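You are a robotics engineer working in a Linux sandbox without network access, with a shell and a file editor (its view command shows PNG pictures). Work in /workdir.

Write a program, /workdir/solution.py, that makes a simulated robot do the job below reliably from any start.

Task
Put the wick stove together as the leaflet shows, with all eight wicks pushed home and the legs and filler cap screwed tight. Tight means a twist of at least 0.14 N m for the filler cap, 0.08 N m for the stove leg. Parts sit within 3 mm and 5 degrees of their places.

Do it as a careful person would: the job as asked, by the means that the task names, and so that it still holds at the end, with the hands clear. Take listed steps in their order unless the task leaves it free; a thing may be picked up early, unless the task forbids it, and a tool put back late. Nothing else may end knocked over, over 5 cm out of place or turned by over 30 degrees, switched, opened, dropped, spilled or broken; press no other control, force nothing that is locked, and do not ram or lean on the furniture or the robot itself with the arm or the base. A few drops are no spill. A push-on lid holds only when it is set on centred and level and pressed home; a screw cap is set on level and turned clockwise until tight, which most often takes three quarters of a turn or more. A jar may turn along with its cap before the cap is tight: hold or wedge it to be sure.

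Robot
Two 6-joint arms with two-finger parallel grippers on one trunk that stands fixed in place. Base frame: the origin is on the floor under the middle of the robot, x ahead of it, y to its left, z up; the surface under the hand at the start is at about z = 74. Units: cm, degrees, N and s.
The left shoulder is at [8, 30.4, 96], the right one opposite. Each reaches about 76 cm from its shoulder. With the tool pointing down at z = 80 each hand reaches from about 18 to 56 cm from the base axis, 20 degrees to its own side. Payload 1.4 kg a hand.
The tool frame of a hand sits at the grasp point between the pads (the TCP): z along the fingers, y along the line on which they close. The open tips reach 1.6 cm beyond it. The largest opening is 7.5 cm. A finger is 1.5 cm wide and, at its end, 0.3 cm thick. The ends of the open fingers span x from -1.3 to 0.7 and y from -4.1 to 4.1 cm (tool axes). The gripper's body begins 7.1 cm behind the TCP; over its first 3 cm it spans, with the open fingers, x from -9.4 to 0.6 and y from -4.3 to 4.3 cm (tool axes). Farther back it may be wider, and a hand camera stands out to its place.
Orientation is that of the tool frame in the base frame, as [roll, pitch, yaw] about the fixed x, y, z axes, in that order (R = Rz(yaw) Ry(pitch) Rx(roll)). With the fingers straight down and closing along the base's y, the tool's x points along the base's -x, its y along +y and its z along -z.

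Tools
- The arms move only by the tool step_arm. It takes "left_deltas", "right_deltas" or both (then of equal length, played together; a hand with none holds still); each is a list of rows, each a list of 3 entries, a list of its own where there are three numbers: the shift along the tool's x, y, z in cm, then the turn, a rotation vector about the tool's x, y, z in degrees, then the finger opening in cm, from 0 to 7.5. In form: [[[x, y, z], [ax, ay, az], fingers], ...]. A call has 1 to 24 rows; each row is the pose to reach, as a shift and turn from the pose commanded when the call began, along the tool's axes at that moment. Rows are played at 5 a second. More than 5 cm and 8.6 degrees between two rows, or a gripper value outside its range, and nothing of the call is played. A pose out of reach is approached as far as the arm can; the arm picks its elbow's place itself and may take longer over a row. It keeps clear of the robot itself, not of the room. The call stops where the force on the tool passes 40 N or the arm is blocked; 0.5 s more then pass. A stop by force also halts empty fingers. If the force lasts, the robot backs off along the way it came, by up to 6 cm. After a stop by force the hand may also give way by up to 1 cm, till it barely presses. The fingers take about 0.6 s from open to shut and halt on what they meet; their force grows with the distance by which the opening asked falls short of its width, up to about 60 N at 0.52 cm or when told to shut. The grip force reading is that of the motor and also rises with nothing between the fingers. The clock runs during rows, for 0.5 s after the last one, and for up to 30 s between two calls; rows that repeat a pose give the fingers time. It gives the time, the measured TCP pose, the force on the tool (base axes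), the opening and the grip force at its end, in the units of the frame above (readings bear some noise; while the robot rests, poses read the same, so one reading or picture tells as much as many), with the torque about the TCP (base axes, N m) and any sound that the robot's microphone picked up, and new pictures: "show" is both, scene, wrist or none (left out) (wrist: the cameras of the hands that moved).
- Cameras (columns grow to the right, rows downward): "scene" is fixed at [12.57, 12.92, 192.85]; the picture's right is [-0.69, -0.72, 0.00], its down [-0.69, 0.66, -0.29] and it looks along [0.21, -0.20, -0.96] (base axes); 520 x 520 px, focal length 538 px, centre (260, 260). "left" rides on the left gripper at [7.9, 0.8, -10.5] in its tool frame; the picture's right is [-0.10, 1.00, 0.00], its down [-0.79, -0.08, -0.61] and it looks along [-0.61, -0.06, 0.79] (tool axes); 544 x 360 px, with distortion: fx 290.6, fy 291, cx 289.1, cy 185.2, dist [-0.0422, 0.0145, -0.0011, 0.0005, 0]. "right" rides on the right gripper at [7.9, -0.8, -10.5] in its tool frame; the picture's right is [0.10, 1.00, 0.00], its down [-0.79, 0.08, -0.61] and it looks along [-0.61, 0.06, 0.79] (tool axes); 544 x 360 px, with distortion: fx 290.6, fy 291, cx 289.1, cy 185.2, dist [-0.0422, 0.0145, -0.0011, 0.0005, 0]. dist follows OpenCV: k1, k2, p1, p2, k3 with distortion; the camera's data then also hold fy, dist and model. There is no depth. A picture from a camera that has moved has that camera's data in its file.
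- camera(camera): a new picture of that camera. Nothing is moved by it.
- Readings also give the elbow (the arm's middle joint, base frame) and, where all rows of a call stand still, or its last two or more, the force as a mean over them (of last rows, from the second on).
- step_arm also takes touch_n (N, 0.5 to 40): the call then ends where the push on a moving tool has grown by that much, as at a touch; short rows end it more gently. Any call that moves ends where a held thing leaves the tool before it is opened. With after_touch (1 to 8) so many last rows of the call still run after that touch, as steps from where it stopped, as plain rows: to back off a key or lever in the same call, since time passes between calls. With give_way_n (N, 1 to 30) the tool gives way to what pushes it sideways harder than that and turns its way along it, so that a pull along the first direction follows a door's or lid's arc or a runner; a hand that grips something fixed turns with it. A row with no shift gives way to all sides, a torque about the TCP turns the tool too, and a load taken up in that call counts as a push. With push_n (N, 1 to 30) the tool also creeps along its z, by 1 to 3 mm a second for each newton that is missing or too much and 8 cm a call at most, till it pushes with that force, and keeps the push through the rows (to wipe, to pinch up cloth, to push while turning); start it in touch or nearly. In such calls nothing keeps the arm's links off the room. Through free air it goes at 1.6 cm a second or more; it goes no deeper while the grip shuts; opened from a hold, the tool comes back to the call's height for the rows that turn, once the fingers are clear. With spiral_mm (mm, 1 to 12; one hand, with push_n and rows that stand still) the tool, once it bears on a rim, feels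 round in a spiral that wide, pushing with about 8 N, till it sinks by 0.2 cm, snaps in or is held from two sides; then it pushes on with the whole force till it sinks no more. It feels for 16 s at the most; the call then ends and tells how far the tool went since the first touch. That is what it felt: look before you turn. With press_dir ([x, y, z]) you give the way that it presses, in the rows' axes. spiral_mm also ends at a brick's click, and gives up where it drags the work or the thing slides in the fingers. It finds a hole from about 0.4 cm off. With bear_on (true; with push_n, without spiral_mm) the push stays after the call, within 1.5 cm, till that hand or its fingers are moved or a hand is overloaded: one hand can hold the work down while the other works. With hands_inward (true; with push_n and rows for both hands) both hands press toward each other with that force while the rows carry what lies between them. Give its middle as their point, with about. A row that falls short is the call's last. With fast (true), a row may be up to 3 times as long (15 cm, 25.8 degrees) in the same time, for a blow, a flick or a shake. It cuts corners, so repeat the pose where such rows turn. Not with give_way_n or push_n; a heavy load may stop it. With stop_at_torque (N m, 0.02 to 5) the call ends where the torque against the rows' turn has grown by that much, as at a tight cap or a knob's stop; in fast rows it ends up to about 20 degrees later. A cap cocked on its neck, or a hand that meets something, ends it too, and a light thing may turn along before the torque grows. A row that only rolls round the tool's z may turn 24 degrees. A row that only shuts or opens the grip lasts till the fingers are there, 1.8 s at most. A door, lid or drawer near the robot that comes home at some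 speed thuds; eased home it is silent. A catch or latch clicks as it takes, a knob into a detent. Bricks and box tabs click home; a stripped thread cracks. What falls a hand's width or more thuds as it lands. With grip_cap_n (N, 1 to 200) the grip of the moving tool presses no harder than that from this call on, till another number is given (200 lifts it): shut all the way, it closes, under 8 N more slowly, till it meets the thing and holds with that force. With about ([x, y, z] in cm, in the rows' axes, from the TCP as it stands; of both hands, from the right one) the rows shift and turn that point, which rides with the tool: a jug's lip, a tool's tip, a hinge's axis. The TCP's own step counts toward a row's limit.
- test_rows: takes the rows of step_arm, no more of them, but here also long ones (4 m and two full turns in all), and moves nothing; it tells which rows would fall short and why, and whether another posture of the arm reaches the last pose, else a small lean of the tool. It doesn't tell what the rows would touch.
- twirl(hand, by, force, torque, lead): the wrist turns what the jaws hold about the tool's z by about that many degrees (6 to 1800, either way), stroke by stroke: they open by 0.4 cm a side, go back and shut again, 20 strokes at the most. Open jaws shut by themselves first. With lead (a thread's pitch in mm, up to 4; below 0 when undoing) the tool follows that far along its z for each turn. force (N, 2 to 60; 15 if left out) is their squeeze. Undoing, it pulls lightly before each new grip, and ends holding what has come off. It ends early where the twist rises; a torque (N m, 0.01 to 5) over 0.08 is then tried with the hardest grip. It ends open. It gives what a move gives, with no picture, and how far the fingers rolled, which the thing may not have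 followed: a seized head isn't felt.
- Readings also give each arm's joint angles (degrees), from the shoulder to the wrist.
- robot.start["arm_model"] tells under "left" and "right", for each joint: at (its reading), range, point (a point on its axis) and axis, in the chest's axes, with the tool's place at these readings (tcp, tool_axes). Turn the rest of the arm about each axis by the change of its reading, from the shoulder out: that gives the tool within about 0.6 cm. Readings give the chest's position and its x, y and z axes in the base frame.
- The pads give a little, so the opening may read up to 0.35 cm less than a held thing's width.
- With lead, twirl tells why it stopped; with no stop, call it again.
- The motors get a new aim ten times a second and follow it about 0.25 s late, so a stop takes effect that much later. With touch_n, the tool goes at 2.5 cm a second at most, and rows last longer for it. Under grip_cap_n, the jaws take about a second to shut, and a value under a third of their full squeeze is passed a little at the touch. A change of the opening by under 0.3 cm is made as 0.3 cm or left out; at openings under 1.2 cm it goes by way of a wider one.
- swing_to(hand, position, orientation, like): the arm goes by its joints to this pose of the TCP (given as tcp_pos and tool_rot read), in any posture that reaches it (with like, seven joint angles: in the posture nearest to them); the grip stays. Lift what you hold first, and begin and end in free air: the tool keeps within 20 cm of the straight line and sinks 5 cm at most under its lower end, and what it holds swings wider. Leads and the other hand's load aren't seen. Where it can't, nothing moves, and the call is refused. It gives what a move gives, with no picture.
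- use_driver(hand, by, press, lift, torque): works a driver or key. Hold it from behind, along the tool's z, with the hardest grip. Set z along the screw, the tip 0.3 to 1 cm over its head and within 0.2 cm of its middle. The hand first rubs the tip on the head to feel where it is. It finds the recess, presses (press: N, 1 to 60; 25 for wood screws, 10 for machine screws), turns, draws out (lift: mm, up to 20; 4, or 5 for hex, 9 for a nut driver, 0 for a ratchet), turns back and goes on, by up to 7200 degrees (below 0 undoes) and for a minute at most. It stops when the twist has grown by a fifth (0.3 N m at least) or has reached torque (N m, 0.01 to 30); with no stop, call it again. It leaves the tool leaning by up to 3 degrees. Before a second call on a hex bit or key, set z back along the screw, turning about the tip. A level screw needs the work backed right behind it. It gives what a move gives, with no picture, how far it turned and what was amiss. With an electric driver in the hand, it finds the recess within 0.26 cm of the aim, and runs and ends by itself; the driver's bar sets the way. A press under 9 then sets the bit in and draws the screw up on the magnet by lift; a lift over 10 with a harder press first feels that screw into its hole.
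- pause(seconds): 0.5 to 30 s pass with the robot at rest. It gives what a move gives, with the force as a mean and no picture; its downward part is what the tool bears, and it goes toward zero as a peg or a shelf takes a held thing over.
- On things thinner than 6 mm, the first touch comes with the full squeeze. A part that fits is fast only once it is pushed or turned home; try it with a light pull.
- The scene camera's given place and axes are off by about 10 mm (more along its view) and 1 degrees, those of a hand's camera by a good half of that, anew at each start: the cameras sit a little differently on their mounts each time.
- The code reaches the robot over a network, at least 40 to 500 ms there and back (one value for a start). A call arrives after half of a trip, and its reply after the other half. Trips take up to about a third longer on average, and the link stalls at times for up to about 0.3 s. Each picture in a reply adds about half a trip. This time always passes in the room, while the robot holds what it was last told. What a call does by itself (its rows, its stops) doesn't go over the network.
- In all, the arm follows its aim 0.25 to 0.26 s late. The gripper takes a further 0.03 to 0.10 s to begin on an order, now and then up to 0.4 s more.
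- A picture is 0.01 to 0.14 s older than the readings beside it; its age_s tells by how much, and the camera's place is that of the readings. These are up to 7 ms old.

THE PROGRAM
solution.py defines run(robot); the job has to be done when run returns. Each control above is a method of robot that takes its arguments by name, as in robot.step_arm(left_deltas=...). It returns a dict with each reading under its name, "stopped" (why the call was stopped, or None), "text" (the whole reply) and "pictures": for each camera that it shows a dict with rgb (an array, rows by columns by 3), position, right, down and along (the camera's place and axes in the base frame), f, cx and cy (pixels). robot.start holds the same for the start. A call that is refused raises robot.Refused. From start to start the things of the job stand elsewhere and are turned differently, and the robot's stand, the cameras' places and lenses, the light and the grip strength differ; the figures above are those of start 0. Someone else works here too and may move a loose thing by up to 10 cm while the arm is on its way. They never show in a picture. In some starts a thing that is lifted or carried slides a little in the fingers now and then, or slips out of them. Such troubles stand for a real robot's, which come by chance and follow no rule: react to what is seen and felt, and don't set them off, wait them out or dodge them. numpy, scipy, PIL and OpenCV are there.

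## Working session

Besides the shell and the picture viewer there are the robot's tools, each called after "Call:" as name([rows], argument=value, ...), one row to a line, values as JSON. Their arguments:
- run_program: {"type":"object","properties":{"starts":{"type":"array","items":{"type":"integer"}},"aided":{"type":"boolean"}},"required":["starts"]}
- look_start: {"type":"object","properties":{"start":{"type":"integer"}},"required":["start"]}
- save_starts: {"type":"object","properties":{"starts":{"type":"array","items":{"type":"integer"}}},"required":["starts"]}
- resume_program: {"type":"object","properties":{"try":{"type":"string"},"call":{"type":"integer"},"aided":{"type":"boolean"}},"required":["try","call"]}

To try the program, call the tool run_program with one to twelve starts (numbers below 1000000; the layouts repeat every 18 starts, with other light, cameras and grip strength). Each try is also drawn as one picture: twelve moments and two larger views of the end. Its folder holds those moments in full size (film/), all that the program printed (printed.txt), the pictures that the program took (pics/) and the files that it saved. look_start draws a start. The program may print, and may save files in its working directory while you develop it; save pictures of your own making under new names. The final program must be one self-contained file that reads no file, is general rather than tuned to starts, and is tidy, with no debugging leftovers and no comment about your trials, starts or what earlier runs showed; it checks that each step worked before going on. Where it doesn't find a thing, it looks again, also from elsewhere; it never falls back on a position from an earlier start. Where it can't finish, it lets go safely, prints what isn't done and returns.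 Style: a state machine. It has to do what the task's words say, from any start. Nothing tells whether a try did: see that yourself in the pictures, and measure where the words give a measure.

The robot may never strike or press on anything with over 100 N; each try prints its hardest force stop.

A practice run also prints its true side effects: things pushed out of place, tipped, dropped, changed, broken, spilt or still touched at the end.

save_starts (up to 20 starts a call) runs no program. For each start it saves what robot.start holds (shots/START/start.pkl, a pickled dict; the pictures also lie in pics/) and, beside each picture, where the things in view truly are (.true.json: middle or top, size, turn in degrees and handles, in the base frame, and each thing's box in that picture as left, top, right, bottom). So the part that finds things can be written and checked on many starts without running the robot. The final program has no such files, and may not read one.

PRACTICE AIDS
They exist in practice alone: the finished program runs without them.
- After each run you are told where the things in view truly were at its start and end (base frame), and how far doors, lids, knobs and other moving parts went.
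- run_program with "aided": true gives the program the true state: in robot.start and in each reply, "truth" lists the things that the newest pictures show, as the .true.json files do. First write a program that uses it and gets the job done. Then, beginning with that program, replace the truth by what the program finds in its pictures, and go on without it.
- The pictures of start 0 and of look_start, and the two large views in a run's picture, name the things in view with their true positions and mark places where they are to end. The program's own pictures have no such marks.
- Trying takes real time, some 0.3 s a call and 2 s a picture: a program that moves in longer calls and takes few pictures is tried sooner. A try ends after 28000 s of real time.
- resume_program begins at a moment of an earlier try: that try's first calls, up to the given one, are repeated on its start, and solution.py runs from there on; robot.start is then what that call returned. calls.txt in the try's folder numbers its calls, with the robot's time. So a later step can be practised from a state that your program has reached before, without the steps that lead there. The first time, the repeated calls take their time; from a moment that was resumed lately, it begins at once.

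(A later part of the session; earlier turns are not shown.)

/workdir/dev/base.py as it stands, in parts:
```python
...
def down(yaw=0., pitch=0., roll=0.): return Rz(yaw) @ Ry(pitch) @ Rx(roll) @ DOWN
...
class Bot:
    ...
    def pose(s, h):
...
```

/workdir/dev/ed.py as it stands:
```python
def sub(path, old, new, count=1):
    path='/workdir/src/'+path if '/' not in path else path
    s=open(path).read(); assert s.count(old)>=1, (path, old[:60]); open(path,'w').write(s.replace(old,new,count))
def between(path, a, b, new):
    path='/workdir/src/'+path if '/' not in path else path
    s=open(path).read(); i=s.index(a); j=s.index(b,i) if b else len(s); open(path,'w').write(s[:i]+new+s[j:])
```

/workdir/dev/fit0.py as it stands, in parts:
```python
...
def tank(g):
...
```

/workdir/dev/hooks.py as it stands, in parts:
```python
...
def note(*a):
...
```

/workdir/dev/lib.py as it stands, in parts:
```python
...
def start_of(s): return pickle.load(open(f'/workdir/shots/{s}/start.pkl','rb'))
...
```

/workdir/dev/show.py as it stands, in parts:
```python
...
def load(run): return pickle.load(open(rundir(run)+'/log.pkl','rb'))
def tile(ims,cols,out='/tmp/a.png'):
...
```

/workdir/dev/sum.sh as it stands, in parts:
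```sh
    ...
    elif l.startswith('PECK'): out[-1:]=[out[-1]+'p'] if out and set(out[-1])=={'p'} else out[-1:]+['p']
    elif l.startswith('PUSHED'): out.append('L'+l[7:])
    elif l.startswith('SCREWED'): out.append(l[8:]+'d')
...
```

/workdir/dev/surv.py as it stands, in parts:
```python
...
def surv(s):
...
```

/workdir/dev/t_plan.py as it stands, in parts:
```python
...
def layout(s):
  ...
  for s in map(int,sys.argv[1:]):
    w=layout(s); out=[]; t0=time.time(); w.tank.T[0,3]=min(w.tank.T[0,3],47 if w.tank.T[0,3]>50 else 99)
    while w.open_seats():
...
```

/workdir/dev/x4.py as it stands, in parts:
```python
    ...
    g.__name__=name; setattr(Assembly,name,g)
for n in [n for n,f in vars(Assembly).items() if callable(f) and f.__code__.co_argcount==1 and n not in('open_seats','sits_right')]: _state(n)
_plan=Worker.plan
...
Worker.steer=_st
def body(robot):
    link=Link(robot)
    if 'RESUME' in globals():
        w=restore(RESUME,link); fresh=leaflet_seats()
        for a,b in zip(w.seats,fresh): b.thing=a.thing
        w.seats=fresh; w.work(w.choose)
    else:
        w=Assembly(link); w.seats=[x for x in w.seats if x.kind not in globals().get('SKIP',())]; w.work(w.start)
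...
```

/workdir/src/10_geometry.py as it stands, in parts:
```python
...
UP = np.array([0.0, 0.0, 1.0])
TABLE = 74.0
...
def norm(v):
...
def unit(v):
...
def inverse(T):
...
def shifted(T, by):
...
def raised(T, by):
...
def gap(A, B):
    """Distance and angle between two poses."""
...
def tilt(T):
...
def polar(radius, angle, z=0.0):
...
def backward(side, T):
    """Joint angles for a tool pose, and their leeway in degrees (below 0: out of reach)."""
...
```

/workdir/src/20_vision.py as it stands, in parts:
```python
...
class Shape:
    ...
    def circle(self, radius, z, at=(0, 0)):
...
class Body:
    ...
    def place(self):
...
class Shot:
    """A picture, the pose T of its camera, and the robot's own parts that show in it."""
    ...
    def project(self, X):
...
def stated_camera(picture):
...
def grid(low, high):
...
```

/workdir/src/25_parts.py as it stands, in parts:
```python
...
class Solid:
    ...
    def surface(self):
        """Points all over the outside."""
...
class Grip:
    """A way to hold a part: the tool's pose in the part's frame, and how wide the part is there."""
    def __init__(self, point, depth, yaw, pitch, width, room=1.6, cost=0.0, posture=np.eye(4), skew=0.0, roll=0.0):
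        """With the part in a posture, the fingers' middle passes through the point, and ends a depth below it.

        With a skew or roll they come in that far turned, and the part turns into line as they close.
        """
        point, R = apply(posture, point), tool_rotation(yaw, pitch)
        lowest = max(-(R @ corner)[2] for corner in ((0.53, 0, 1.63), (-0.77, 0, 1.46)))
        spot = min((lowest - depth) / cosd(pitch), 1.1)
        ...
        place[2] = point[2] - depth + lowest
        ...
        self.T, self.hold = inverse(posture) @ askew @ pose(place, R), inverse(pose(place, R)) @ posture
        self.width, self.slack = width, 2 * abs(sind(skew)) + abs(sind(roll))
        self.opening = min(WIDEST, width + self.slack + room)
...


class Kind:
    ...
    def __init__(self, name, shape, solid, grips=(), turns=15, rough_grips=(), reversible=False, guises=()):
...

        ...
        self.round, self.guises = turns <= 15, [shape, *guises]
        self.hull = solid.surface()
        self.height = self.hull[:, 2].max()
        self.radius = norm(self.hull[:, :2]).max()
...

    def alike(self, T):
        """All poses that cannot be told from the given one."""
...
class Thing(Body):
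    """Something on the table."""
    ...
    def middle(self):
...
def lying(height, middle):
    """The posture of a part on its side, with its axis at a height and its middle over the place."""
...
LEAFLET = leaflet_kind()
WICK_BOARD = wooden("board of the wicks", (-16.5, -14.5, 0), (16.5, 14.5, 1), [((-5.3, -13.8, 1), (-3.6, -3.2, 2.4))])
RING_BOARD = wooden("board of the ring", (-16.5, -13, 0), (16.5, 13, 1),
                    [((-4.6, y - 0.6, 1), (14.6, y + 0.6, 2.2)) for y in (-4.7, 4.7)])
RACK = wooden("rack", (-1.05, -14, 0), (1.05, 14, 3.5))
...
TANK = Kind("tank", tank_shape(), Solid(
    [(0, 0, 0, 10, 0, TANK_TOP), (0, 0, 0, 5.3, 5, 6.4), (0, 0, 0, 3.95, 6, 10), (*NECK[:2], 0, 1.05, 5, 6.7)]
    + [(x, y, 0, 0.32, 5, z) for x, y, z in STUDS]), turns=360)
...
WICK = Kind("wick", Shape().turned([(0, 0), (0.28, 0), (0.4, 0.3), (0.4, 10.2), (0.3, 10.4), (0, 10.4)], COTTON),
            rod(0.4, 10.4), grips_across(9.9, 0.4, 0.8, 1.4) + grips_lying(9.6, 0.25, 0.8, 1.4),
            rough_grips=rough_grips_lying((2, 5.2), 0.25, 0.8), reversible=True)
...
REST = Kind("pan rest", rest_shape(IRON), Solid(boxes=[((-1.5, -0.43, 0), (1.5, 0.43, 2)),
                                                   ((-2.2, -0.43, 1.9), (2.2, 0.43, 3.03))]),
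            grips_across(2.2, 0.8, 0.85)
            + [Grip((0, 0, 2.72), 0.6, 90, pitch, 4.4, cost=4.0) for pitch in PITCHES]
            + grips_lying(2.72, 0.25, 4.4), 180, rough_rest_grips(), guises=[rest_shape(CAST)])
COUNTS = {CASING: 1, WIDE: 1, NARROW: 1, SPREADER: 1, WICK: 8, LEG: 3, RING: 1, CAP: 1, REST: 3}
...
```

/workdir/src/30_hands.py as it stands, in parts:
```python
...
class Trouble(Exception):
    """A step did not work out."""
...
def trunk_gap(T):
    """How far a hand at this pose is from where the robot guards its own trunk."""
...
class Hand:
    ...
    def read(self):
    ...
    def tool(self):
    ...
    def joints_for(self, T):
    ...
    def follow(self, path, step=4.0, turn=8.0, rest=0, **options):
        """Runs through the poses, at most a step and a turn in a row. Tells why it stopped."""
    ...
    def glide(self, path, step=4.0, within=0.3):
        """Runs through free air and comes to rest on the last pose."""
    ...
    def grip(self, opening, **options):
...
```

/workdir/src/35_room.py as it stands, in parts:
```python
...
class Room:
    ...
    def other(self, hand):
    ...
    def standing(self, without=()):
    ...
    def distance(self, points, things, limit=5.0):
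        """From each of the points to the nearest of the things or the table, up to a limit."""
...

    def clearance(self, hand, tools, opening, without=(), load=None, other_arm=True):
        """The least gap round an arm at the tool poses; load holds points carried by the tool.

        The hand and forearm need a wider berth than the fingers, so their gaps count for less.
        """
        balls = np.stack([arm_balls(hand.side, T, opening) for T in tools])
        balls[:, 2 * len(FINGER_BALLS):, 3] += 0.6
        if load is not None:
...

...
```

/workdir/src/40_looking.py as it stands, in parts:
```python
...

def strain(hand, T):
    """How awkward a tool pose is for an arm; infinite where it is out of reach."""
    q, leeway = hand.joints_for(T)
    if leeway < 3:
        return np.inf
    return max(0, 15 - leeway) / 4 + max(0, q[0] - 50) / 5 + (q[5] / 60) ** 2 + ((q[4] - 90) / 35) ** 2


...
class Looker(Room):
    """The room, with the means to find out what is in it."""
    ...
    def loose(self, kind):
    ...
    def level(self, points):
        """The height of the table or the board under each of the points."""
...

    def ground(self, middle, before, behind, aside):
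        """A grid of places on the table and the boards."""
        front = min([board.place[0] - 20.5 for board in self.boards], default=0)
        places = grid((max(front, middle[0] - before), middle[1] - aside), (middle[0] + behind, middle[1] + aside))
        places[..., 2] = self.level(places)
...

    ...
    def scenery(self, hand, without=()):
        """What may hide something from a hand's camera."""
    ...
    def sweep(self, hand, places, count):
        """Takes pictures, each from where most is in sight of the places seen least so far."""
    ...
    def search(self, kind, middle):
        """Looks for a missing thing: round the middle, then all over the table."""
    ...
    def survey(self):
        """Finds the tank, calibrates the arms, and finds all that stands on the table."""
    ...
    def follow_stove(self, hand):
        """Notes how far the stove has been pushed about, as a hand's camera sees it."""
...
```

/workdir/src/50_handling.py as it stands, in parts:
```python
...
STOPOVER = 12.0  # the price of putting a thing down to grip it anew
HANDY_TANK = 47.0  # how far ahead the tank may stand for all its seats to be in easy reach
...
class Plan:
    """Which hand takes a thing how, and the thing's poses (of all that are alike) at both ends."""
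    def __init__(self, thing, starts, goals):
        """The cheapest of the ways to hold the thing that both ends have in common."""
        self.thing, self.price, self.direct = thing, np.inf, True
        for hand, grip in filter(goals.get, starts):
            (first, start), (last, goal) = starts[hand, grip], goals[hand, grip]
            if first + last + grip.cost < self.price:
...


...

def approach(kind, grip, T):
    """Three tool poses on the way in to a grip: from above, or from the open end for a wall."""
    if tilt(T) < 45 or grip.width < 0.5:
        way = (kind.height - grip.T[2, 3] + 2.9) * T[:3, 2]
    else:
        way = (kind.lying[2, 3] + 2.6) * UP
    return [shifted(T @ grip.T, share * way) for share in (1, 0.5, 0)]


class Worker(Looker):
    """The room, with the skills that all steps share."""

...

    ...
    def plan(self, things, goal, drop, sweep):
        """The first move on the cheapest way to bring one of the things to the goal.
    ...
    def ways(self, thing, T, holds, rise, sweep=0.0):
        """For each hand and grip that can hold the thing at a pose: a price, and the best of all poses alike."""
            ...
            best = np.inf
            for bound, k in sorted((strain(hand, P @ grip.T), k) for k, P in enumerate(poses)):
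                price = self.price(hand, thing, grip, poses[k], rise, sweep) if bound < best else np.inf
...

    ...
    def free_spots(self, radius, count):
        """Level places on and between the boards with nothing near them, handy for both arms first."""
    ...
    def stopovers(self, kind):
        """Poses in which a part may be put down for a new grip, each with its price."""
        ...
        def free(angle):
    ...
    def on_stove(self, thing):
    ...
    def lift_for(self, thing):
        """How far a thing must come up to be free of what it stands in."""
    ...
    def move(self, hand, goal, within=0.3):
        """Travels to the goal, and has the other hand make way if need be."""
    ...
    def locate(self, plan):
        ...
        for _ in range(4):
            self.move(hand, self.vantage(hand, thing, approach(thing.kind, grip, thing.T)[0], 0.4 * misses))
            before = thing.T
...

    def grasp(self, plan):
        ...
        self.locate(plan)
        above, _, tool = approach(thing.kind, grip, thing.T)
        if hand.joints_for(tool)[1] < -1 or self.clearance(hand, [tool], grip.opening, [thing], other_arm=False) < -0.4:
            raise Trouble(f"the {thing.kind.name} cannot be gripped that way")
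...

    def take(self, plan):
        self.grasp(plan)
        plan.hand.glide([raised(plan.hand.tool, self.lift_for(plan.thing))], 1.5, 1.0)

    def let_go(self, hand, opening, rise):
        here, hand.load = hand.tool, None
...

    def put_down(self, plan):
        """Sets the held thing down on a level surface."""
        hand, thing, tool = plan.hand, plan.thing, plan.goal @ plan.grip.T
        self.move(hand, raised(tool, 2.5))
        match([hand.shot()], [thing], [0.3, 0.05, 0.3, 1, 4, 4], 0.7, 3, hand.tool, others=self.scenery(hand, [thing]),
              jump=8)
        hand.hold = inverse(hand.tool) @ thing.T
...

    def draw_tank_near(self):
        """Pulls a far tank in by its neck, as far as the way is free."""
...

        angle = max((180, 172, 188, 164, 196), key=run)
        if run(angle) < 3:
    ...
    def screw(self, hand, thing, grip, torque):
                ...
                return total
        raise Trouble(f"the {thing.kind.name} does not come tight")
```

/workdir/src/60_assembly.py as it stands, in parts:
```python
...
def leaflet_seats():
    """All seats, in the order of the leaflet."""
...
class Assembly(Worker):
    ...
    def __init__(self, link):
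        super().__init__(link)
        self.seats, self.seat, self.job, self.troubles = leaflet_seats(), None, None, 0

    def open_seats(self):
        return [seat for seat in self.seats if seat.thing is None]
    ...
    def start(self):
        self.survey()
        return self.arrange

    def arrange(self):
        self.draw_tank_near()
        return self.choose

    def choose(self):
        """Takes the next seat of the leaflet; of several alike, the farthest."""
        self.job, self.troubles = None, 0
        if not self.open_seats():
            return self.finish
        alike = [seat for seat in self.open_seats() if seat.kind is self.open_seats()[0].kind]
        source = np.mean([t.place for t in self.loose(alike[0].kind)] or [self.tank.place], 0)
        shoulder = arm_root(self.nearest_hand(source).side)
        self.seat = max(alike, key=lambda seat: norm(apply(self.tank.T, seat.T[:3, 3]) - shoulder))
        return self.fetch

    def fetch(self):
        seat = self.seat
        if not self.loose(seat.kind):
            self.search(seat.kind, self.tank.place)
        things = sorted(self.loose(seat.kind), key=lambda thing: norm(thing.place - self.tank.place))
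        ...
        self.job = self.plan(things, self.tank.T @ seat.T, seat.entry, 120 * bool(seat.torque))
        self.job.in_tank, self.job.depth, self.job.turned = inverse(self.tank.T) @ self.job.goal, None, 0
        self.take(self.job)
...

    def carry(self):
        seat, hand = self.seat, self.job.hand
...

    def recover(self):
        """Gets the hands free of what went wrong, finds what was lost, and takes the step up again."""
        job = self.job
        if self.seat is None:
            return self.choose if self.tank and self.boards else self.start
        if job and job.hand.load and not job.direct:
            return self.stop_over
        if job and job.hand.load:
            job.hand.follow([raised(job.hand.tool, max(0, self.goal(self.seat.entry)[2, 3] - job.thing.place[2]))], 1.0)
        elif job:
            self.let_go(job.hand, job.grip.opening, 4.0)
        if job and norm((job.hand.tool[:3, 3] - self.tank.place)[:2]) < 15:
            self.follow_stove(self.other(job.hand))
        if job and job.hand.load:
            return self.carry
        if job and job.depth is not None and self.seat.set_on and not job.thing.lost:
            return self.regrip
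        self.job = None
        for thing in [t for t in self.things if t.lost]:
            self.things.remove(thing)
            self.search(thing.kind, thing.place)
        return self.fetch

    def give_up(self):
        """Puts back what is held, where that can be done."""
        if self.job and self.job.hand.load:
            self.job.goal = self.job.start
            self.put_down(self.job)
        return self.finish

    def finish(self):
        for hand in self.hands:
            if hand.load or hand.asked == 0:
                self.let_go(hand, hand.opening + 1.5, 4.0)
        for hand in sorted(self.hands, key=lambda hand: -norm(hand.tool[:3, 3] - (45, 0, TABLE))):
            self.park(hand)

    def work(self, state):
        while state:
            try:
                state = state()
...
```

```bash
cd /workdir && cat > /tmp/t5.py <<'E'
exec(open('/workdir/dev/t_plan.py').read().split("if __name__")[0])
w=layout(10); w.things=[t for t in w.things if t.kind in (TANK,REST,RACK,WICK_BOARD,RING_BOARD,LEAFLET)]
r=[t for t in w.things if t.kind is REST][-1]; h=w.hands[1]; print(r.place,w.boards[1].place)
S=surv(10); print([(t['name'],t['centre'],t['yaw']) for t in S['all'] if t['name'] in('pan rest','stove tank')])
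for dx in (0,.5,1):
  out=[]
  for skew in range(-50,51,10):
    for roll in range(-50,51,10):
      for pitch in range(-40,60,10):
        g=Grip((0,0,2.7-abs(roll)/75),.4,0,pitch,.85,1.1,0,skew=skew,roll=roll)
        for T in REST.alike(shifted(r.T,(dx,0,0))):
            tools=[raised(T@g.T,z) for z in (0,3)]
            lee=min(backward('right',x)[1] for x in tools); tg=min(trunk_gap(x) for x in tools)
            if lee>-3 and tg>-.5: out.append((min(lee,4*tg),skew,roll,pitch,lee,tg,w.clearance(h,tools,g.opening,[r],other_arm=False),*backward('right',tools[0])[0]))
  print(dx); print(np.array(sorted(out,reverse=True)[:6]).round(1))
E
python3 /tmp/t5.py; python3 - <<'E'
import pickle
d=pickle.load(open('/workdir/shots/10/start.pkl','rb')); print([(j['range']) for j in d['arm_model']['right']['joints']] if 'joints' in d['arm_model']['right'] else d['arm_model']['right'])
E
```

```text
[ 19.45 -31.51  74.  ] [ 39.   -22.08  74.  ]
[('stove tank', [39.8, 8.5, 79.0], -95.0), ('pan rest', [24.4, -1.3, 75.5], 5.0), ('pan rest', [20.3, -31.3, 75.5], 71.0)]
0
[[   3.3  -20.   -50.    50.     3.4    0.8   -1.8   -0.8   55.3  109.4   79.6  107.3  114.6]
 [   3.2  -20.   -50.    40.     7.3    0.8   -1.7   -6.6   51.4  112.7   75.5  103.2  110.7]
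 [   3.2  -10.   -50.    50.     5.5    0.8   -1.7    4.6   54.8  110.6   78.3  111.5  112.5]
 [   3.1  -30.   -50.    40.     4.9    0.8   -1.6  -11.9   51.4  112.9   75.7   99.1  113.1]
 [   3.1   50.    50.    40.     6.1    0.8   -1.7   -3.7   51.4  112.7   75.7   78.8 -111.9]
 [   3.1  -10.   -50.    40.     8.7    0.8   -1.8   -1.3   51.1  113.2   74.7  107.3  108.2]]
0.5
[[   4.9  -20.   -50.    40.     7.1    1.2   -1.7   -6.5   51.9  111.3   76.4  103.1  110.8]
 [   4.9   50.    50.    40.     6.1    1.2   -1.2   -3.6   52.   111.3   76.6   78.7 -111.9]
 [   4.8  -10.   -50.    40.     7.9    1.2   -1.6   -1.3   51.6  111.7   75.6  107.3  108.2]
 [   4.8  -30.   -50.    40.     4.8    1.2   -1.6  -11.7   51.9  111.5   76.6   99.   113.2]
 [   4.7   50.    50.    30.     9.9    1.2   -1.6    2.3   48.6  115.    72.4   83.1 -108.1]
 [   4.7  -10.   -50.    30.    11.     1.2   -1.7   -7.4   48.7  114.3   72.2  102.7  104.1]]
1
[[   6.6  -10.   -50.    40.     7.     1.7   -1.4   -1.3   52.2  110.3   76.5  107.2  108.2]
 [   6.5   50.    50.    30.     9.9    1.6   -1.5    2.3   49.1  113.5   73.2   83.1 -108.1]
 [   6.5  -10.   -50.    30.    10.2    1.6   -1.3   -7.2   49.3  112.9   73.1  102.6  104.1]
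 [   6.5  -20.   -50.    30.     9.9    1.6   -1.6  -12.3   49.2  113.2   73.3   98.5  107. ]
 [   6.5   40.    50.    40.     6.7    1.6   -1.4   -8.6   52.4  110.    76.9   74.4 -109.3]
 [   6.4    0.   -50.    40.     8.4    1.6   -1.5    3.8   51.6  111.4   75.   111.4  105.5]]
{'at': [-0.06, 4.18, 0.0, 99.91, 75.82, 89.81, -0.13], 'range': [[-148.0, 173.0], [-88.0, 118.0], [0.0, 0.0], [2.0, 175.0], [-88.0, 88.0], [2.0, 178.0], [-118.0, 118.0]], 'point': [[6.0, -30.0, -4.09], [8.0, -30.0, 0.0], [8.0, -30.0, 0.0], [9.92, -30.0, 26.33], [35.15, -30.03, 26.18], [39.11, -30.04, 18.79], [35.16, -30.02, 15.25]], 'axis': [[0.0, 0.0, 1.0], [0.0011, 1.0, 0.0], [0.0, 0.0, 0.0], [0.0011, 1.0, 0.0], [0.0011, 1.0, 0.0], [-1.0, 0.0011, -0.0015], [0.0015, 0.0033, -1.0]], 'slides': [False, False, False, False, False, False, False], 'tcp': [30.78, -29.98, 2.15], 'tool_axes': [[-1.0, -0.0011, -0.0015], [-0.0012, 1.0, 0.0033], [0.0015, 0.0033, -1.0]]}
```

```bash
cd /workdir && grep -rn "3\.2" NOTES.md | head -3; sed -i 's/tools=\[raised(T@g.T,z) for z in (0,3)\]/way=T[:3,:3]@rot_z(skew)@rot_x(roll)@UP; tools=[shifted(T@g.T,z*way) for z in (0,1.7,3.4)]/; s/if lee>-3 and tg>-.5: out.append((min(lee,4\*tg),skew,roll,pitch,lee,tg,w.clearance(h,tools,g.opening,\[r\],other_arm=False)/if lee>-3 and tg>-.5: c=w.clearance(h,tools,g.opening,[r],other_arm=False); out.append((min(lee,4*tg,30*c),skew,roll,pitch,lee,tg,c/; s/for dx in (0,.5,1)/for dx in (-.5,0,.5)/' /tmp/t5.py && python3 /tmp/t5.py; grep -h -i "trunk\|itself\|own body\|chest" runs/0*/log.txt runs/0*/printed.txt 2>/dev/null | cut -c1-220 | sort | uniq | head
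```

```text
[ 19.45 -31.51  74.  ] [ 39.   -22.08  74.  ]
[('stove tank', [39.8, 8.5, 79.0], -95.0), ('pan rest', [24.4, -1.3, 75.5], 5.0), ('pan rest', [20.3, -31.3, 75.5], 71.0)]
-0.5
[[ -0.7  10.  -30.   20.   22.1   0.2  -0.   -2.5  24.6 137.3  49.9 106.7  95.9]
 [ -1.4  20.  -30.   10.   32.2  -0.   -0.   -6.5  23.6 138.3  46.7 103.7  83.3]
 [ -2.   20.   30.   10.   26.7  -0.   -0.1  -0.5  23.8 138.3  48.   80.7 -91.3]
 [ -2.6  10.   30.   10.   31.6  -0.1  -0.1  -4.6  23.8 138.2  47.3  77.8 -86.1]
 [ -3.1  20.  -30.   20.   27.4  -0.1  -0.1   1.7  23.8 138.3  48.1 109.7  90.6]
 [ -3.3  20.   30.   20.   19.4  -0.1  -0.1  -8.6  25.  136.9  50.7  75.  -98.6]]
0
[[  -1.6  -10.   -20.    30.    -0.5   -0.1   -0.1   -0.    20.9  139.8   51.   107.1  118.5]
 [  -1.6    0.    30.    20.    30.1   -0.1   -0.1  -16.6   23.9  137.8   47.4   68.8  -87.8]
 [  -2.9   10.    30.    20.    24.8    0.2   -0.1  -12.5   24.9  136.5   49.6   71.8  -93.2]
 [  -4.    10.    30.    30.    17.3   -0.1   -0.1  -20.3   27.3  135.3   52.2   66.1 -100.7]
 [  -4.1    0.   -30.    20.    16.9    0.1   -0.1   -6.6   25.9  135.5   51.9  103.5  101.1]
 [  -4.1   40.   -30.    20.    34.3   -0.1   -0.1    9.7   21.8  140.7   43.3  115.3   79.2]]
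0.5
[[   1.4    0.   -20.    30.     5.4    0.3    0.3    3.6   20.5  139.9   49.4  110.4  112.6]
 [  -0.5  -10.   -20.    30.    -0.5    0.1    0.    -0.    21.6  138.6   51.5  107.1  118.5]
 [  -1.3  -40.    10.     0.    24.2   -0.    -0.    -5.8    7.9  150.8   27.4   82.   -37.2]
 [  -1.9    0.    30.    30.    23.1   -0.1   -0.1  -24.1   26.3  136.5   49.6   62.6  -94.9]
 [  -2.7    0.    30.    20.    30.4    0.4   -0.1  -16.2   24.6  136.7   47.9   68.6  -87.4]
 [  -3.6   30.    20.    30.     2.8   -0.1   -0.1  -14.4   21.   139.2   50.4   71.1 -115.2]]
chest axes: [[1.0, 0.0, 0.0002], [0.0, 1.0, 0.0], [-0.0002, 0.0, 1.0]]
chest axes: [[1.0, 0.0, 0.0003], [0.0, 1.0, -0.0001], [-0.0003, 0.0001, 1.0]]
chest axes: [[1.0, 0.0, 0.0], [0.0, 1.0, 0.0], [0.0, 0.0, 1.0]]
chest position: [-0.0, -0.02, 95.99]
chest position: [-0.02, -0.02, 95.99]
chest position: [-0.04, 0.02, 95.99]
of: [110.0, -130.0] chest position: [-0.0, -0.02, 95.99] chest axes: [[1.0, 0.0, 0.0], [0.0, 1.0, 0.0], [0.0, 0.0, 1.0]]
of: [120.0, -120.0] chest position: [-0.0, -0.02, 95.99] chest axes: [[1.0, 0.0, 0.0], [0.0, 1.0, 0.0], [0.0, 0.0, 1.0]]
of: [130.0, -110.0] chest position: [-0.0, -0.02, 95.99] chest axes: [[1.0, 0.0, 0.0], [0.0, 1.0, 0.0], [0.0, 0.0, 1.0]]
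```

```bash
cd /workdir && python3 - <<'E'
exec(open('dev/ed.py').read())
sub('35_room.py','load=None, other_arm=True):','load=None, other_arm=True, padding=0.6):')
sub('35_room.py','''        The hand and forearm need a wider berth than the fingers, so their gaps count for less.''','''        The hand and forearm need a wider berth than the fingers, so they get some padding.''')
sub('35_room.py','3] += 0.6','3] += padding')
sub('25_parts.py','''        self.width, self.slack =''','''        self.way_out = (inverse(posture) @ askew)[:3, 2]
        self.width, self.slack =''')
between('50_handling.py','def approach(kind','class Worker','''def approach(kind, grip, T):
    """Three tool poses on the way in to a grip: from above or, for a wall, from the open end."""
    if tilt(T) < 45 or grip.width < 0.5:
        way = (kind.height - grip.T[2, 3] + 2.9) * T[:3, :3] @ grip.way_out
    else:
        way = (kind.lying[2, 3] + 2.6) * UP
    return [shifted(T @ grip.T, share * way) for share in (1, 0.5, 0)]


''')
E
sed -n '/def price/,/return price/p' src/50_handling.py
```

```text
    def price(self, hand, thing, grip, T, rise, sweep):
        """How awkward and cramped it is to hold the thing so, and to raise and swing it."""
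        tools = [raised(T @ grip.T, height) for height in (0, rise / 2, rise)]
        if tilt(T) > 45 and grip.width < 0.5:
            tools += approach(thing.kind, grip, T)[:2]
        elif tilt(T) > 45 and abs(tools[0][2, 1]) > 0.2 and thing.kind.round:
            return np.inf
        price = max(strain(hand, tool) for tool in tools) + 8 * self.shunned.count((hand, grip))
        if price < np.inf:
            room = self.clearance(hand, tools, grip.opening, [thing], other_arm=False)
            price += 4 * max(0, 1.0 - room) if room > 0.1 else np.inf
        if price < np.inf and sweep:
            low, high = self.swing(hand, thing, tools[0], T[:3, 3], grip.opening, sweep / 2, 15)
            price += 3 * (sweep / (high - low) - 1) if high - low >= 30 else np.inf
        return price
```

```bash
cd /workdir && python3 - <<'E'
exec(open('dev/ed.py').read())
sub('25_parts.py','''        self.way_out = (inverse(posture) @ askew)[:3, 2]
''','')
between('50_handling.py','def approach(kind','class Worker','''def drawn_back(tool, by):
    """A tool pose moved as steeply up as may be at right angles to the fingers' closing."""
    return shifted(tool, by * unit(UP - tool[:3, 1] * np.clip(tool[2, 1], -0.6, 0.6)))


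def ready_pose(kind, grip, T):
    """From where the tool goes in to a grip: from above or, for a wall, from the open end."""
    depth = kind.height - grip.T[2, 3] + 2.9
    if grip.width < 0.5:
        return shifted(T @ grip.T, depth * T[:3, 2])
    return drawn_back(T @ grip.T, depth if tilt(T) < 45 else kind.lying[2, 3] + 2.6)


''')
between('50_handling.py','        tools = [raised(T @ grip.T, height)','        if price < np.inf and sweep','''        tools = [drawn_back(T @ grip.T, height) for height in (0, rise / 2, rise)]
        if tilt(T) > 45 and grip.width < 0.5:
            tools.append(ready_pose(thing.kind, grip, T))
        elif tilt(T) > 45 and abs(tools[0][2, 1]) > 0.2 and thing.kind.round:
            return np.inf
        price = max(strain(hand, tool, grip.rough) for tool in tools) + 8 * self.shunned.count((hand, grip))
        if price < np.inf:
            room = self.clearance(hand, tools, grip.opening, [thing], other_arm=False, snug=grip.rough)
            price += 4 * max(0, 1.0 - room) if room > 0.1 else np.inf
''')
sub('50_handling.py','(strain(hand, P @ grip.T), k)','(strain(hand, P @ grip.T, grip.rough), k)')
sub('35_room.py','padding=0.6):','snug=False):')
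sub('35_room.py','so they get some padding.','unless the fit may be snug.')
sub('35_room.py','3] += padding','3] += -0.4 if snug else 0.6')
sub('40_looking.py','def strain(hand, T):','def strain(hand, T, snug=False):')
sub('40_looking.py','''    if leeway < 3:
        return np.inf
    return max(0, 15 - leeway) / 4 +''','''    if leeway < (0.3 if snug else 3):
        return np.inf
    return max(0, 15 - leeway, 36 - 8 * leeway) / 4 +''')
sub('25_parts.py','''        self.width, self.slack = width,''','''        self.rough = False
        self.width, self.slack = width,''')
sub('25_parts.py','''        self.hull = solid.surface()
''','''        for grip in rough_grips:
            grip.rough = True
        self.hull = solid.surface()
''')
sub('50_handling.py','approach(thing.kind, grip, thing.T)[0], 0.4','ready_pose(thing.kind, grip, thing.T), 0.4')
sub('50_handling.py','''        above, _, tool = approach(thing.kind, grip, thing.T)
        if hand.joints_for(tool)[1] < -1 or self.clearance(hand, [tool], grip.opening, [thing], other_arm=False) < -0.4:''','''        above, tool = ready_pose(thing.kind, grip, thing.T), thing.T @ grip.T
        if hand.joints_for(tool)[1] < -2 or self.clearance(hand, [tool], grip.opening, [thing], snug=True) < -0.5:''')
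sub('50_handling.py','plan.hand.glide([raised(plan.hand.tool, self.lift_for','plan.hand.glide([drawn_back(plan.hand.tool, self.lift_for')
E
grep -n "def plan" -A32 src/50_handling.py
```

```text
56:    def plan(self, things, goal, drop, sweep):
57-        """The first move on the cheapest way to bring one of the things to the goal.
58-
59-        The thing comes down on the goal from a height of drop, and there swings round by sweep.
60-        """
61-        kind = things[0].kind
62-        holds = list(itertools.product(self.hands, kind.grips))
63-        goals = self.ways(things[0], goal, holds, drop, sweep)
64-        starts = {thing: self.ways(thing, thing.T, holds, self.lift_for(thing)) for thing in things}
65-        if not any(starts.values()):
66-            rough = self.ways(things[0], things[0].T, itertools.product(self.hands, kind.rough_grips), 3.0)
67-            handiest = sorted(rough, key=lambda hold: rough[hold][0] + hold[1].cost)[:8]
68-            starts[things[0]], holds = rough, holds + handiest
69-        plans = [Plan(thing, starts[thing], goals) for thing in things]
70-        if min(plan.price for plan in plans) > STOPOVER + 5:
71-            stops = [(self.ways(things[0], T, holds, 3.0), price) for T, price in self.stopovers(kind)]
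72-            last = [price + Plan(None, stop, goals).price for stop, price in stops]
73-            for (stop, price), direct in zip(stops, last):
74-                onward = min([direct] + [price + Plan(None, stop, b).price + end for (b, _), end in zip(stops, last)])
75-                for thing in things:
76-                    plans.append(Plan(thing, starts[thing], stop))
77-                    plans[-1].price, plans[-1].direct = plans[-1].price + onward, False
78-        best = min(plans, key=lambda plan: plan.price)
79-        if best.price == np.inf:
80-            raise Trouble(f"no hand can bring the {kind.name} to its place")
81-        return best
82-
83-    def ways(self, thing, T, holds, rise, sweep=0.0):
84-        """For each hand and grip that can hold the thing at a pose: a price, and the best of all poses alike."""
85-        ways, poses = {}, thing.kind.alike(T)
86-        for hand, grip in holds:
87-            best = np.inf
88-            for bound, k in sorted((strain(hand, P @ grip.T, grip.rough), k) for k, P in enumerate(poses)):
```

```bash
cd /workdir && python3 - <<'E'
exec(open('/workdir/dev/t_plan.py').read().split("if __name__")[0])
ims=[]
for s in (12,11,10):
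    p=start_of(s)['pictures']['scene']; sh=Shot(p,stated_camera(p),()); im=np.ascontiguousarray(p['rgb']).astype(np.uint8); w=layout(s)
    bx=np.mean([b.place[0] for b in w.boards]); print(s,[b.place for b in w.boards],w.tank.place)
    for dx,c in ((20.5,(255,0,255)),(25,(0,255,255))):
        for u in sh.project(np.array([(bx-dx,y,74) for y in range(-70,70,3)])): cv2.circle(im,tuple(u.astype(int)),1,c,-1)
    ims.append(im)
tile(ims,3)
E
```

```text
12 [array([57.73, 29.48, 74.  ]), array([ 59.65, -26.99,  74.  ])] [59.28  1.22 74.  ]
11 [array([55.9 , 33.99, 74.  ]), array([ 53.55, -23.05,  74.  ])] [53.77  6.38 74.  ]
10 [array([39.45, 36.07, 74.  ]), array([ 39.  , -22.08,  74.  ])] [39.9   7.81 74.  ]
```

View /tmp/a.png

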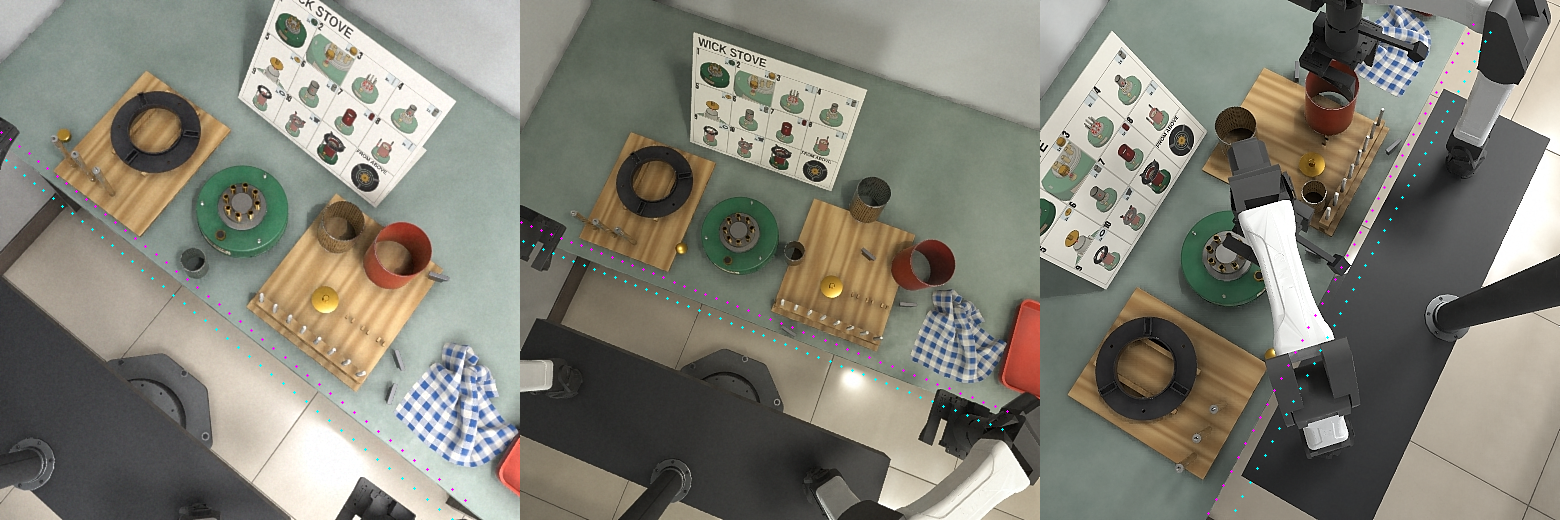

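```bash
cd /workdir && python3 - <<'E'
exec(open('dev/ed.py').read())
between('50_handling.py','    def plan(self, things','    def ways(self','''    def plan(self, things, goal, drop, sweep=0):
        """The first move on the cheapest way to bring one of the things to the goal.

        The thing comes down on the goal from a height of drop, and there swings round by sweep.
        """
        kind = things[0].kind
        holds = list(itertools.product(self.hands, kind.grips))
        goals = self.ways(things[0], goal, holds, drop, sweep)
        best = self.first_move({t: self.ways(t, t.T, holds, self.lift_for(t)) for t in things}, holds, goals)
        for thing in things:
            if best.price == np.inf:
                rough = self.ways(thing, thing.T, itertools.product(self.hands, kind.rough_grips), 3.0)
                handiest = sorted(rough, key=lambda hold: rough[hold][0] + hold[1].cost)[:8]
                best = self.first_move({thing: rough}, holds + handiest, goals)
        if best.price == np.inf:
            things[0].lost = True
            raise Trouble(f"no hand can bring the {kind.name} to its place")
        return best

    def first_move(self, starts, holds, goals):
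        """The best plan from the things' starts, straight to the goal or by way of one or two stopovers."""
        plans, some = [Plan(thing, start, goals) for thing, start in starts.items()], next(iter(starts))
        if any(starts.values()) and min(plan.price for plan in plans) > STOPOVER + 5:
            stops = [(self.ways(some, T, holds, 3.0), price) for T, price in self.stopovers(some.kind)]
            last = [price + Plan(None, stop, goals).price for stop, price in stops]
            for (stop, price), direct in zip(stops, last):
                onward = min([direct] + [price + Plan(None, stop, b).price + end for (b, _), end in zip(stops, last)])
                for thing, start in starts.items():
                    plans.append(Plan(thing, start, stop))
                    plans[-1].price, plans[-1].direct = plans[-1].price + onward, False
        return min(plans, key=lambda plan: plan.price)

    def place_aside(self, plan):
        """The handiest pose in which the held thing can be put down."""
        options = [(extra + price, goal) for T, extra in self.stopovers(plan.thing.kind)
                   for price, goal in self.ways(plan.thing, T, [(plan.hand, plan.grip)], 3.0).values()]
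        return min(options, key=lambda option: option[0])[1] if options else None

''')
between('50_handling.py','    def draw_tank_near(self):','        angle = max((180','''    def way_in(self):
        """How far the tank should come nearer, without passing the table's edge."""
        return self.tank.place[0] - max(HANDY_TANK, self.table_edge() + 11)

    def draw_tank_near(self):
        """Pulls a far tank in by its neck, as far as the way is free."""
        tank, rim = self.tank, np.array([polar(10, a, 0.8) for a in range(90, 271, 10)])

        def run(angle):
            steps = np.arange(0.0, self.way_in(), 0.5)
            gaps = [self.distance(tank.place + rim + polar(d, angle), self.standing([tank])).min() for d in steps]
            return 0.5 * len(list(itertools.takewhile(lambda room: room > min(0.7, gaps[0] - 0.1), gaps)))

''')
sub('40_looking.py','''    def ground(self, middle''','''    def table_edge(self):
        return min([board.place[0] - 20.5 for board in self.boards], default=0)

    def ground(self, middle''')
sub('40_looking.py','''        front = min([board.place[0] - 20.5 for board in self.boards], default=0)
        places = grid((max(front, middle[0] - before), middle[1] - aside),''','''        front = max(self.table_edge(), middle[0] - before)
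        places = grid((front, middle[1] - aside),''')
sub('50_handling.py','''        self.thing, self.price, self.direct = thing, np.inf, True
''','''        self.thing, self.price, self.direct = thing, np.inf, True
        self.depth, self.turned, self.setbacks = None, 0, 0  # how far the thing has got
''')
sub('50_handling.py','''        raise Trouble(f"the {thing.kind.name} does not come tight")''','''        hand.load, hand.hold = thing, grip.hold
        raise Trouble(f"the {thing.kind.name} does not come tight")''')
between('60_assembly.py','    def arrange(self):','    def choose(self):','''    def arrange(self):
        """Brings a far tank within reach, after moving any part that stands in its way."""
        self.job = None
        if self.way_in() < 3:
            return self.choose
        track = [Thing(TANK, shifted(self.tank.T, (-d, 0, 0))) for d in np.linspace(2, self.way_in(), 3)]
        for thing in [t for kind in COUNTS for t in self.loose(kind)]:
            if self.level(thing.place) == TABLE and norm((track[-1].place - thing.place)[:2]) < 10.7 + thing.kind.radius:
                self.things += track
                spots = self.free_spots(thing.kind.radius, 1)
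                del self.things[-len(track):]
                if spots and self.troubles < 3:
                    self.job = self.plan([thing], pose(spots[0]), 3.0)
                    self.job.direct = False
                    return self.pick_up
        self.draw_tank_near()
        return self.choose

''')
between('60_assembly.py','        self.job.in_tank, self.job.depth','    def carry(self):','''        self.job.in_tank = inverse(self.tank.T) @ self.job.goal
        return self.pick_up

    def pick_up(self):
        job = self.job
        self.grasp(job)
        job.hand.glide([drawn_back(job.hand.tool, self.lift_for(job.thing))], 1.5, 1.0)
        return self.carry if job.direct else self.stop_over

    def stop_over(self):
        self.put_down(self.job)
        return self.fetch if self.seat else self.arrange

''')
between('50_handling.py','    def take(self, plan):','    def let_go(','')
sub('60_assembly.py','''        seat = self.seat
        if not self.loose(seat.kind):''','''        seat, self.job = self.seat, None
        if not self.loose(seat.kind):''')
between('60_assembly.py','    def recover(self):','    def finish(self):','''    def recover(self):
        """Gets the hands free of what went wrong, finds what was lost, and takes the step up again."""
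        job = self.job
        if not self.surveyed:
            return self.start
        if job and job.hand.load:
            return self.try_again
        if job:
            self.let_go(job.hand, job.grip.opening, 4.0)
        if job and norm((job.hand.tool[:3, 3] - self.tank.place)[:2]) < 15:
            self.follow_stove(self.other(job.hand))
        if job and job.depth is not None and self.seat.set_on and not job.thing.lost:
            return self.regrip
        self.job = None
        for thing in [t for t in self.things if t.lost]:
            self.things.remove(thing)
            self.search(thing.kind, thing.middle)
        return self.fetch if self.seat else self.arrange

    def try_again(self):
        """Lifts the part in hand off the stove for a new try. After the second, it is put down for another grip."""
        job = self.job
        job.setbacks, job.depth = job.setbacks + 1, None
        if job.direct and self.on_stove(job.thing):
            rise = self.goal(self.seat.entry)[2, 3] - job.thing.place[2]
            job.hand.follow([raised(job.hand.tool, max(0, rise))], 1.0)
            self.follow_stove(self.other(job.hand))
        if job.setbacks > 1 and self.divert():
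            self.shunned.append((job.hand, job.grip))
        return self.carry if job.direct else self.stop_over

    def divert(self):
        """Sends the part in hand to a free place instead of its goal, if there is one."""
        goal = self.place_aside(self.job)
        if goal is not None:
            self.job.goal, self.job.direct = goal, False
        return goal is not None

    def give_up(self):
        """Puts down what is held, where that can be done."""
        if self.job and self.job.hand.load:
            if not self.divert():
                self.job.goal = self.job.start
            self.put_down(self.job)
        return self.finish

''')
sub('60_assembly.py','''        self.survey()
''','''        self.survey()
        self.surveyed, self.troubles = True, 0
''')
sub('60_assembly.py','''leaflet_seats(), None, None, 0
''','''leaflet_seats(), None, None, 0
        self.surveyed = False
''')
sub('50_handling.py','self.move(hand, raised(tool, 2.5))','self.move(hand, drawn_back(tool, 4.5 if thing.kind is WICK else 2.5))')
sub('50_handling.py','[0.3, 0.05, 0.3, 1, 4, 4], 0.7, 3, hand.tool, others=self.scenery(hand, [thing]),\n              jump=8)','[0.4, 0.05, 0.4, 1, 5, 5], 0.75, 6, hand.tool, 14,\n              others=self.scenery(hand, [thing]))')
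sub('/workdir/dev/x4.py',"not in('open_seats','sits_right')","not in('open_seats','sits_right','divert')")
sub('/workdir/dev/x4.py',"def body(robot):","""_vant=Looker.vantage
def _v(self,hand,thing,T,change):
    V=_vant(self,hand,thing,T,change)
    if gap(V,T)[0]>.01: note('   VANTAGE',np.array(gap(V,T)).round())
    return V
Looker.vantage=_v
def body(robot):""")
sub('/workdir/dev/sum.sh',"    elif l.startswith('PUSHED')","    elif l.startswith('VANTAGE'): out.append('V')\n    elif l.startswith('PUSHED')")
sub('/workdir/dev/t_plan.py',"w.tank.T[0,3]=min(w.tank.T[0,3],47 if w.tank.T[0,3]>50 else 99)","w.things=[t for t in w.things if t.place[0]>18]; w.draw_tank_near=lambda:0\n    while w.arrange()!=w.choose: w.job.thing.T=w.job.goal; out.append(f'clear {w.job.thing.kind.name} {w.job.goal[:3,3]}')\n    w.tank.T[0,3]-=w.way_in()*(w.way_in()>=3)")
E
(python3 dev/t_plan.py 10 12 0 2 4 6 9 > /tmp/o1 2>&1 &  python3 dev/t_plan.py 13 17 11 8 14 15 16 >/tmp/o2 2>&1; wait); cat /tmp/o1 /tmp/o2
```

```text
10 [40.  8.] cap:l-10/35(22) res:l20e res:NONE[ 19 -32]t0 44s
12 [48.  1.] clear narrow sleeve [47.3  21.72 75.  ] cap:l20/105 res:r20(26)>F>l-10eL res:r40e res:r-30eL(24)>T>r20 50s
0 [43.  3.] cap:l20/105 res:r40 res:r0e(27)>T>l40 res:r5s10(21)>T>r20 63s
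2 [38.  9.] cap:l20/105 res:r40 res:l20 res:NONE[ 61 -22]t90 52s
4 [41. 13.] cap:l-10/40(22) res:l10e res:r40e res:r5(20)>T>l10 58s
6 [46.  9.] cap:l20/105 res:l20e res:r40e(13) res:r30 33s
9 [48. -2.] cap:r20/105 res:r40 res:r10(20)>T>r30e res:r20 40s
13 [44. 14.] cap:l20/105 res:l20(14) res:r40e res:l35eLs-10(46)>Tl>r-30eL(14) 51s
17 [49. 15.] cap:l20/105 res:l20e res:l30 res:r40eLs20(45)>Tl>r-30eL(15) 47s
11 [47.  6.] cap:l20/105 res:l20e res:r40e res:r30 30s
8 [41. 21.] cap:l-20(31)>T>l20/105 res:r10(16)>T>l20 res:r0e(19)>T>l20 res:l10L(37)>Tl>l45eL(13) 80s
14 [46. 14.] cap:l20/105 res:r10(18)>T>l20e res:r40e res:r40e 47s
15 [45. 17.] cap:l30/130 res:l30 res:r-40eL(14) 32s
16 [38. 10.] cap:l20/90 res:r10(19)>T>l20e res:r20e res:l0(19)>T>l10 66s
```

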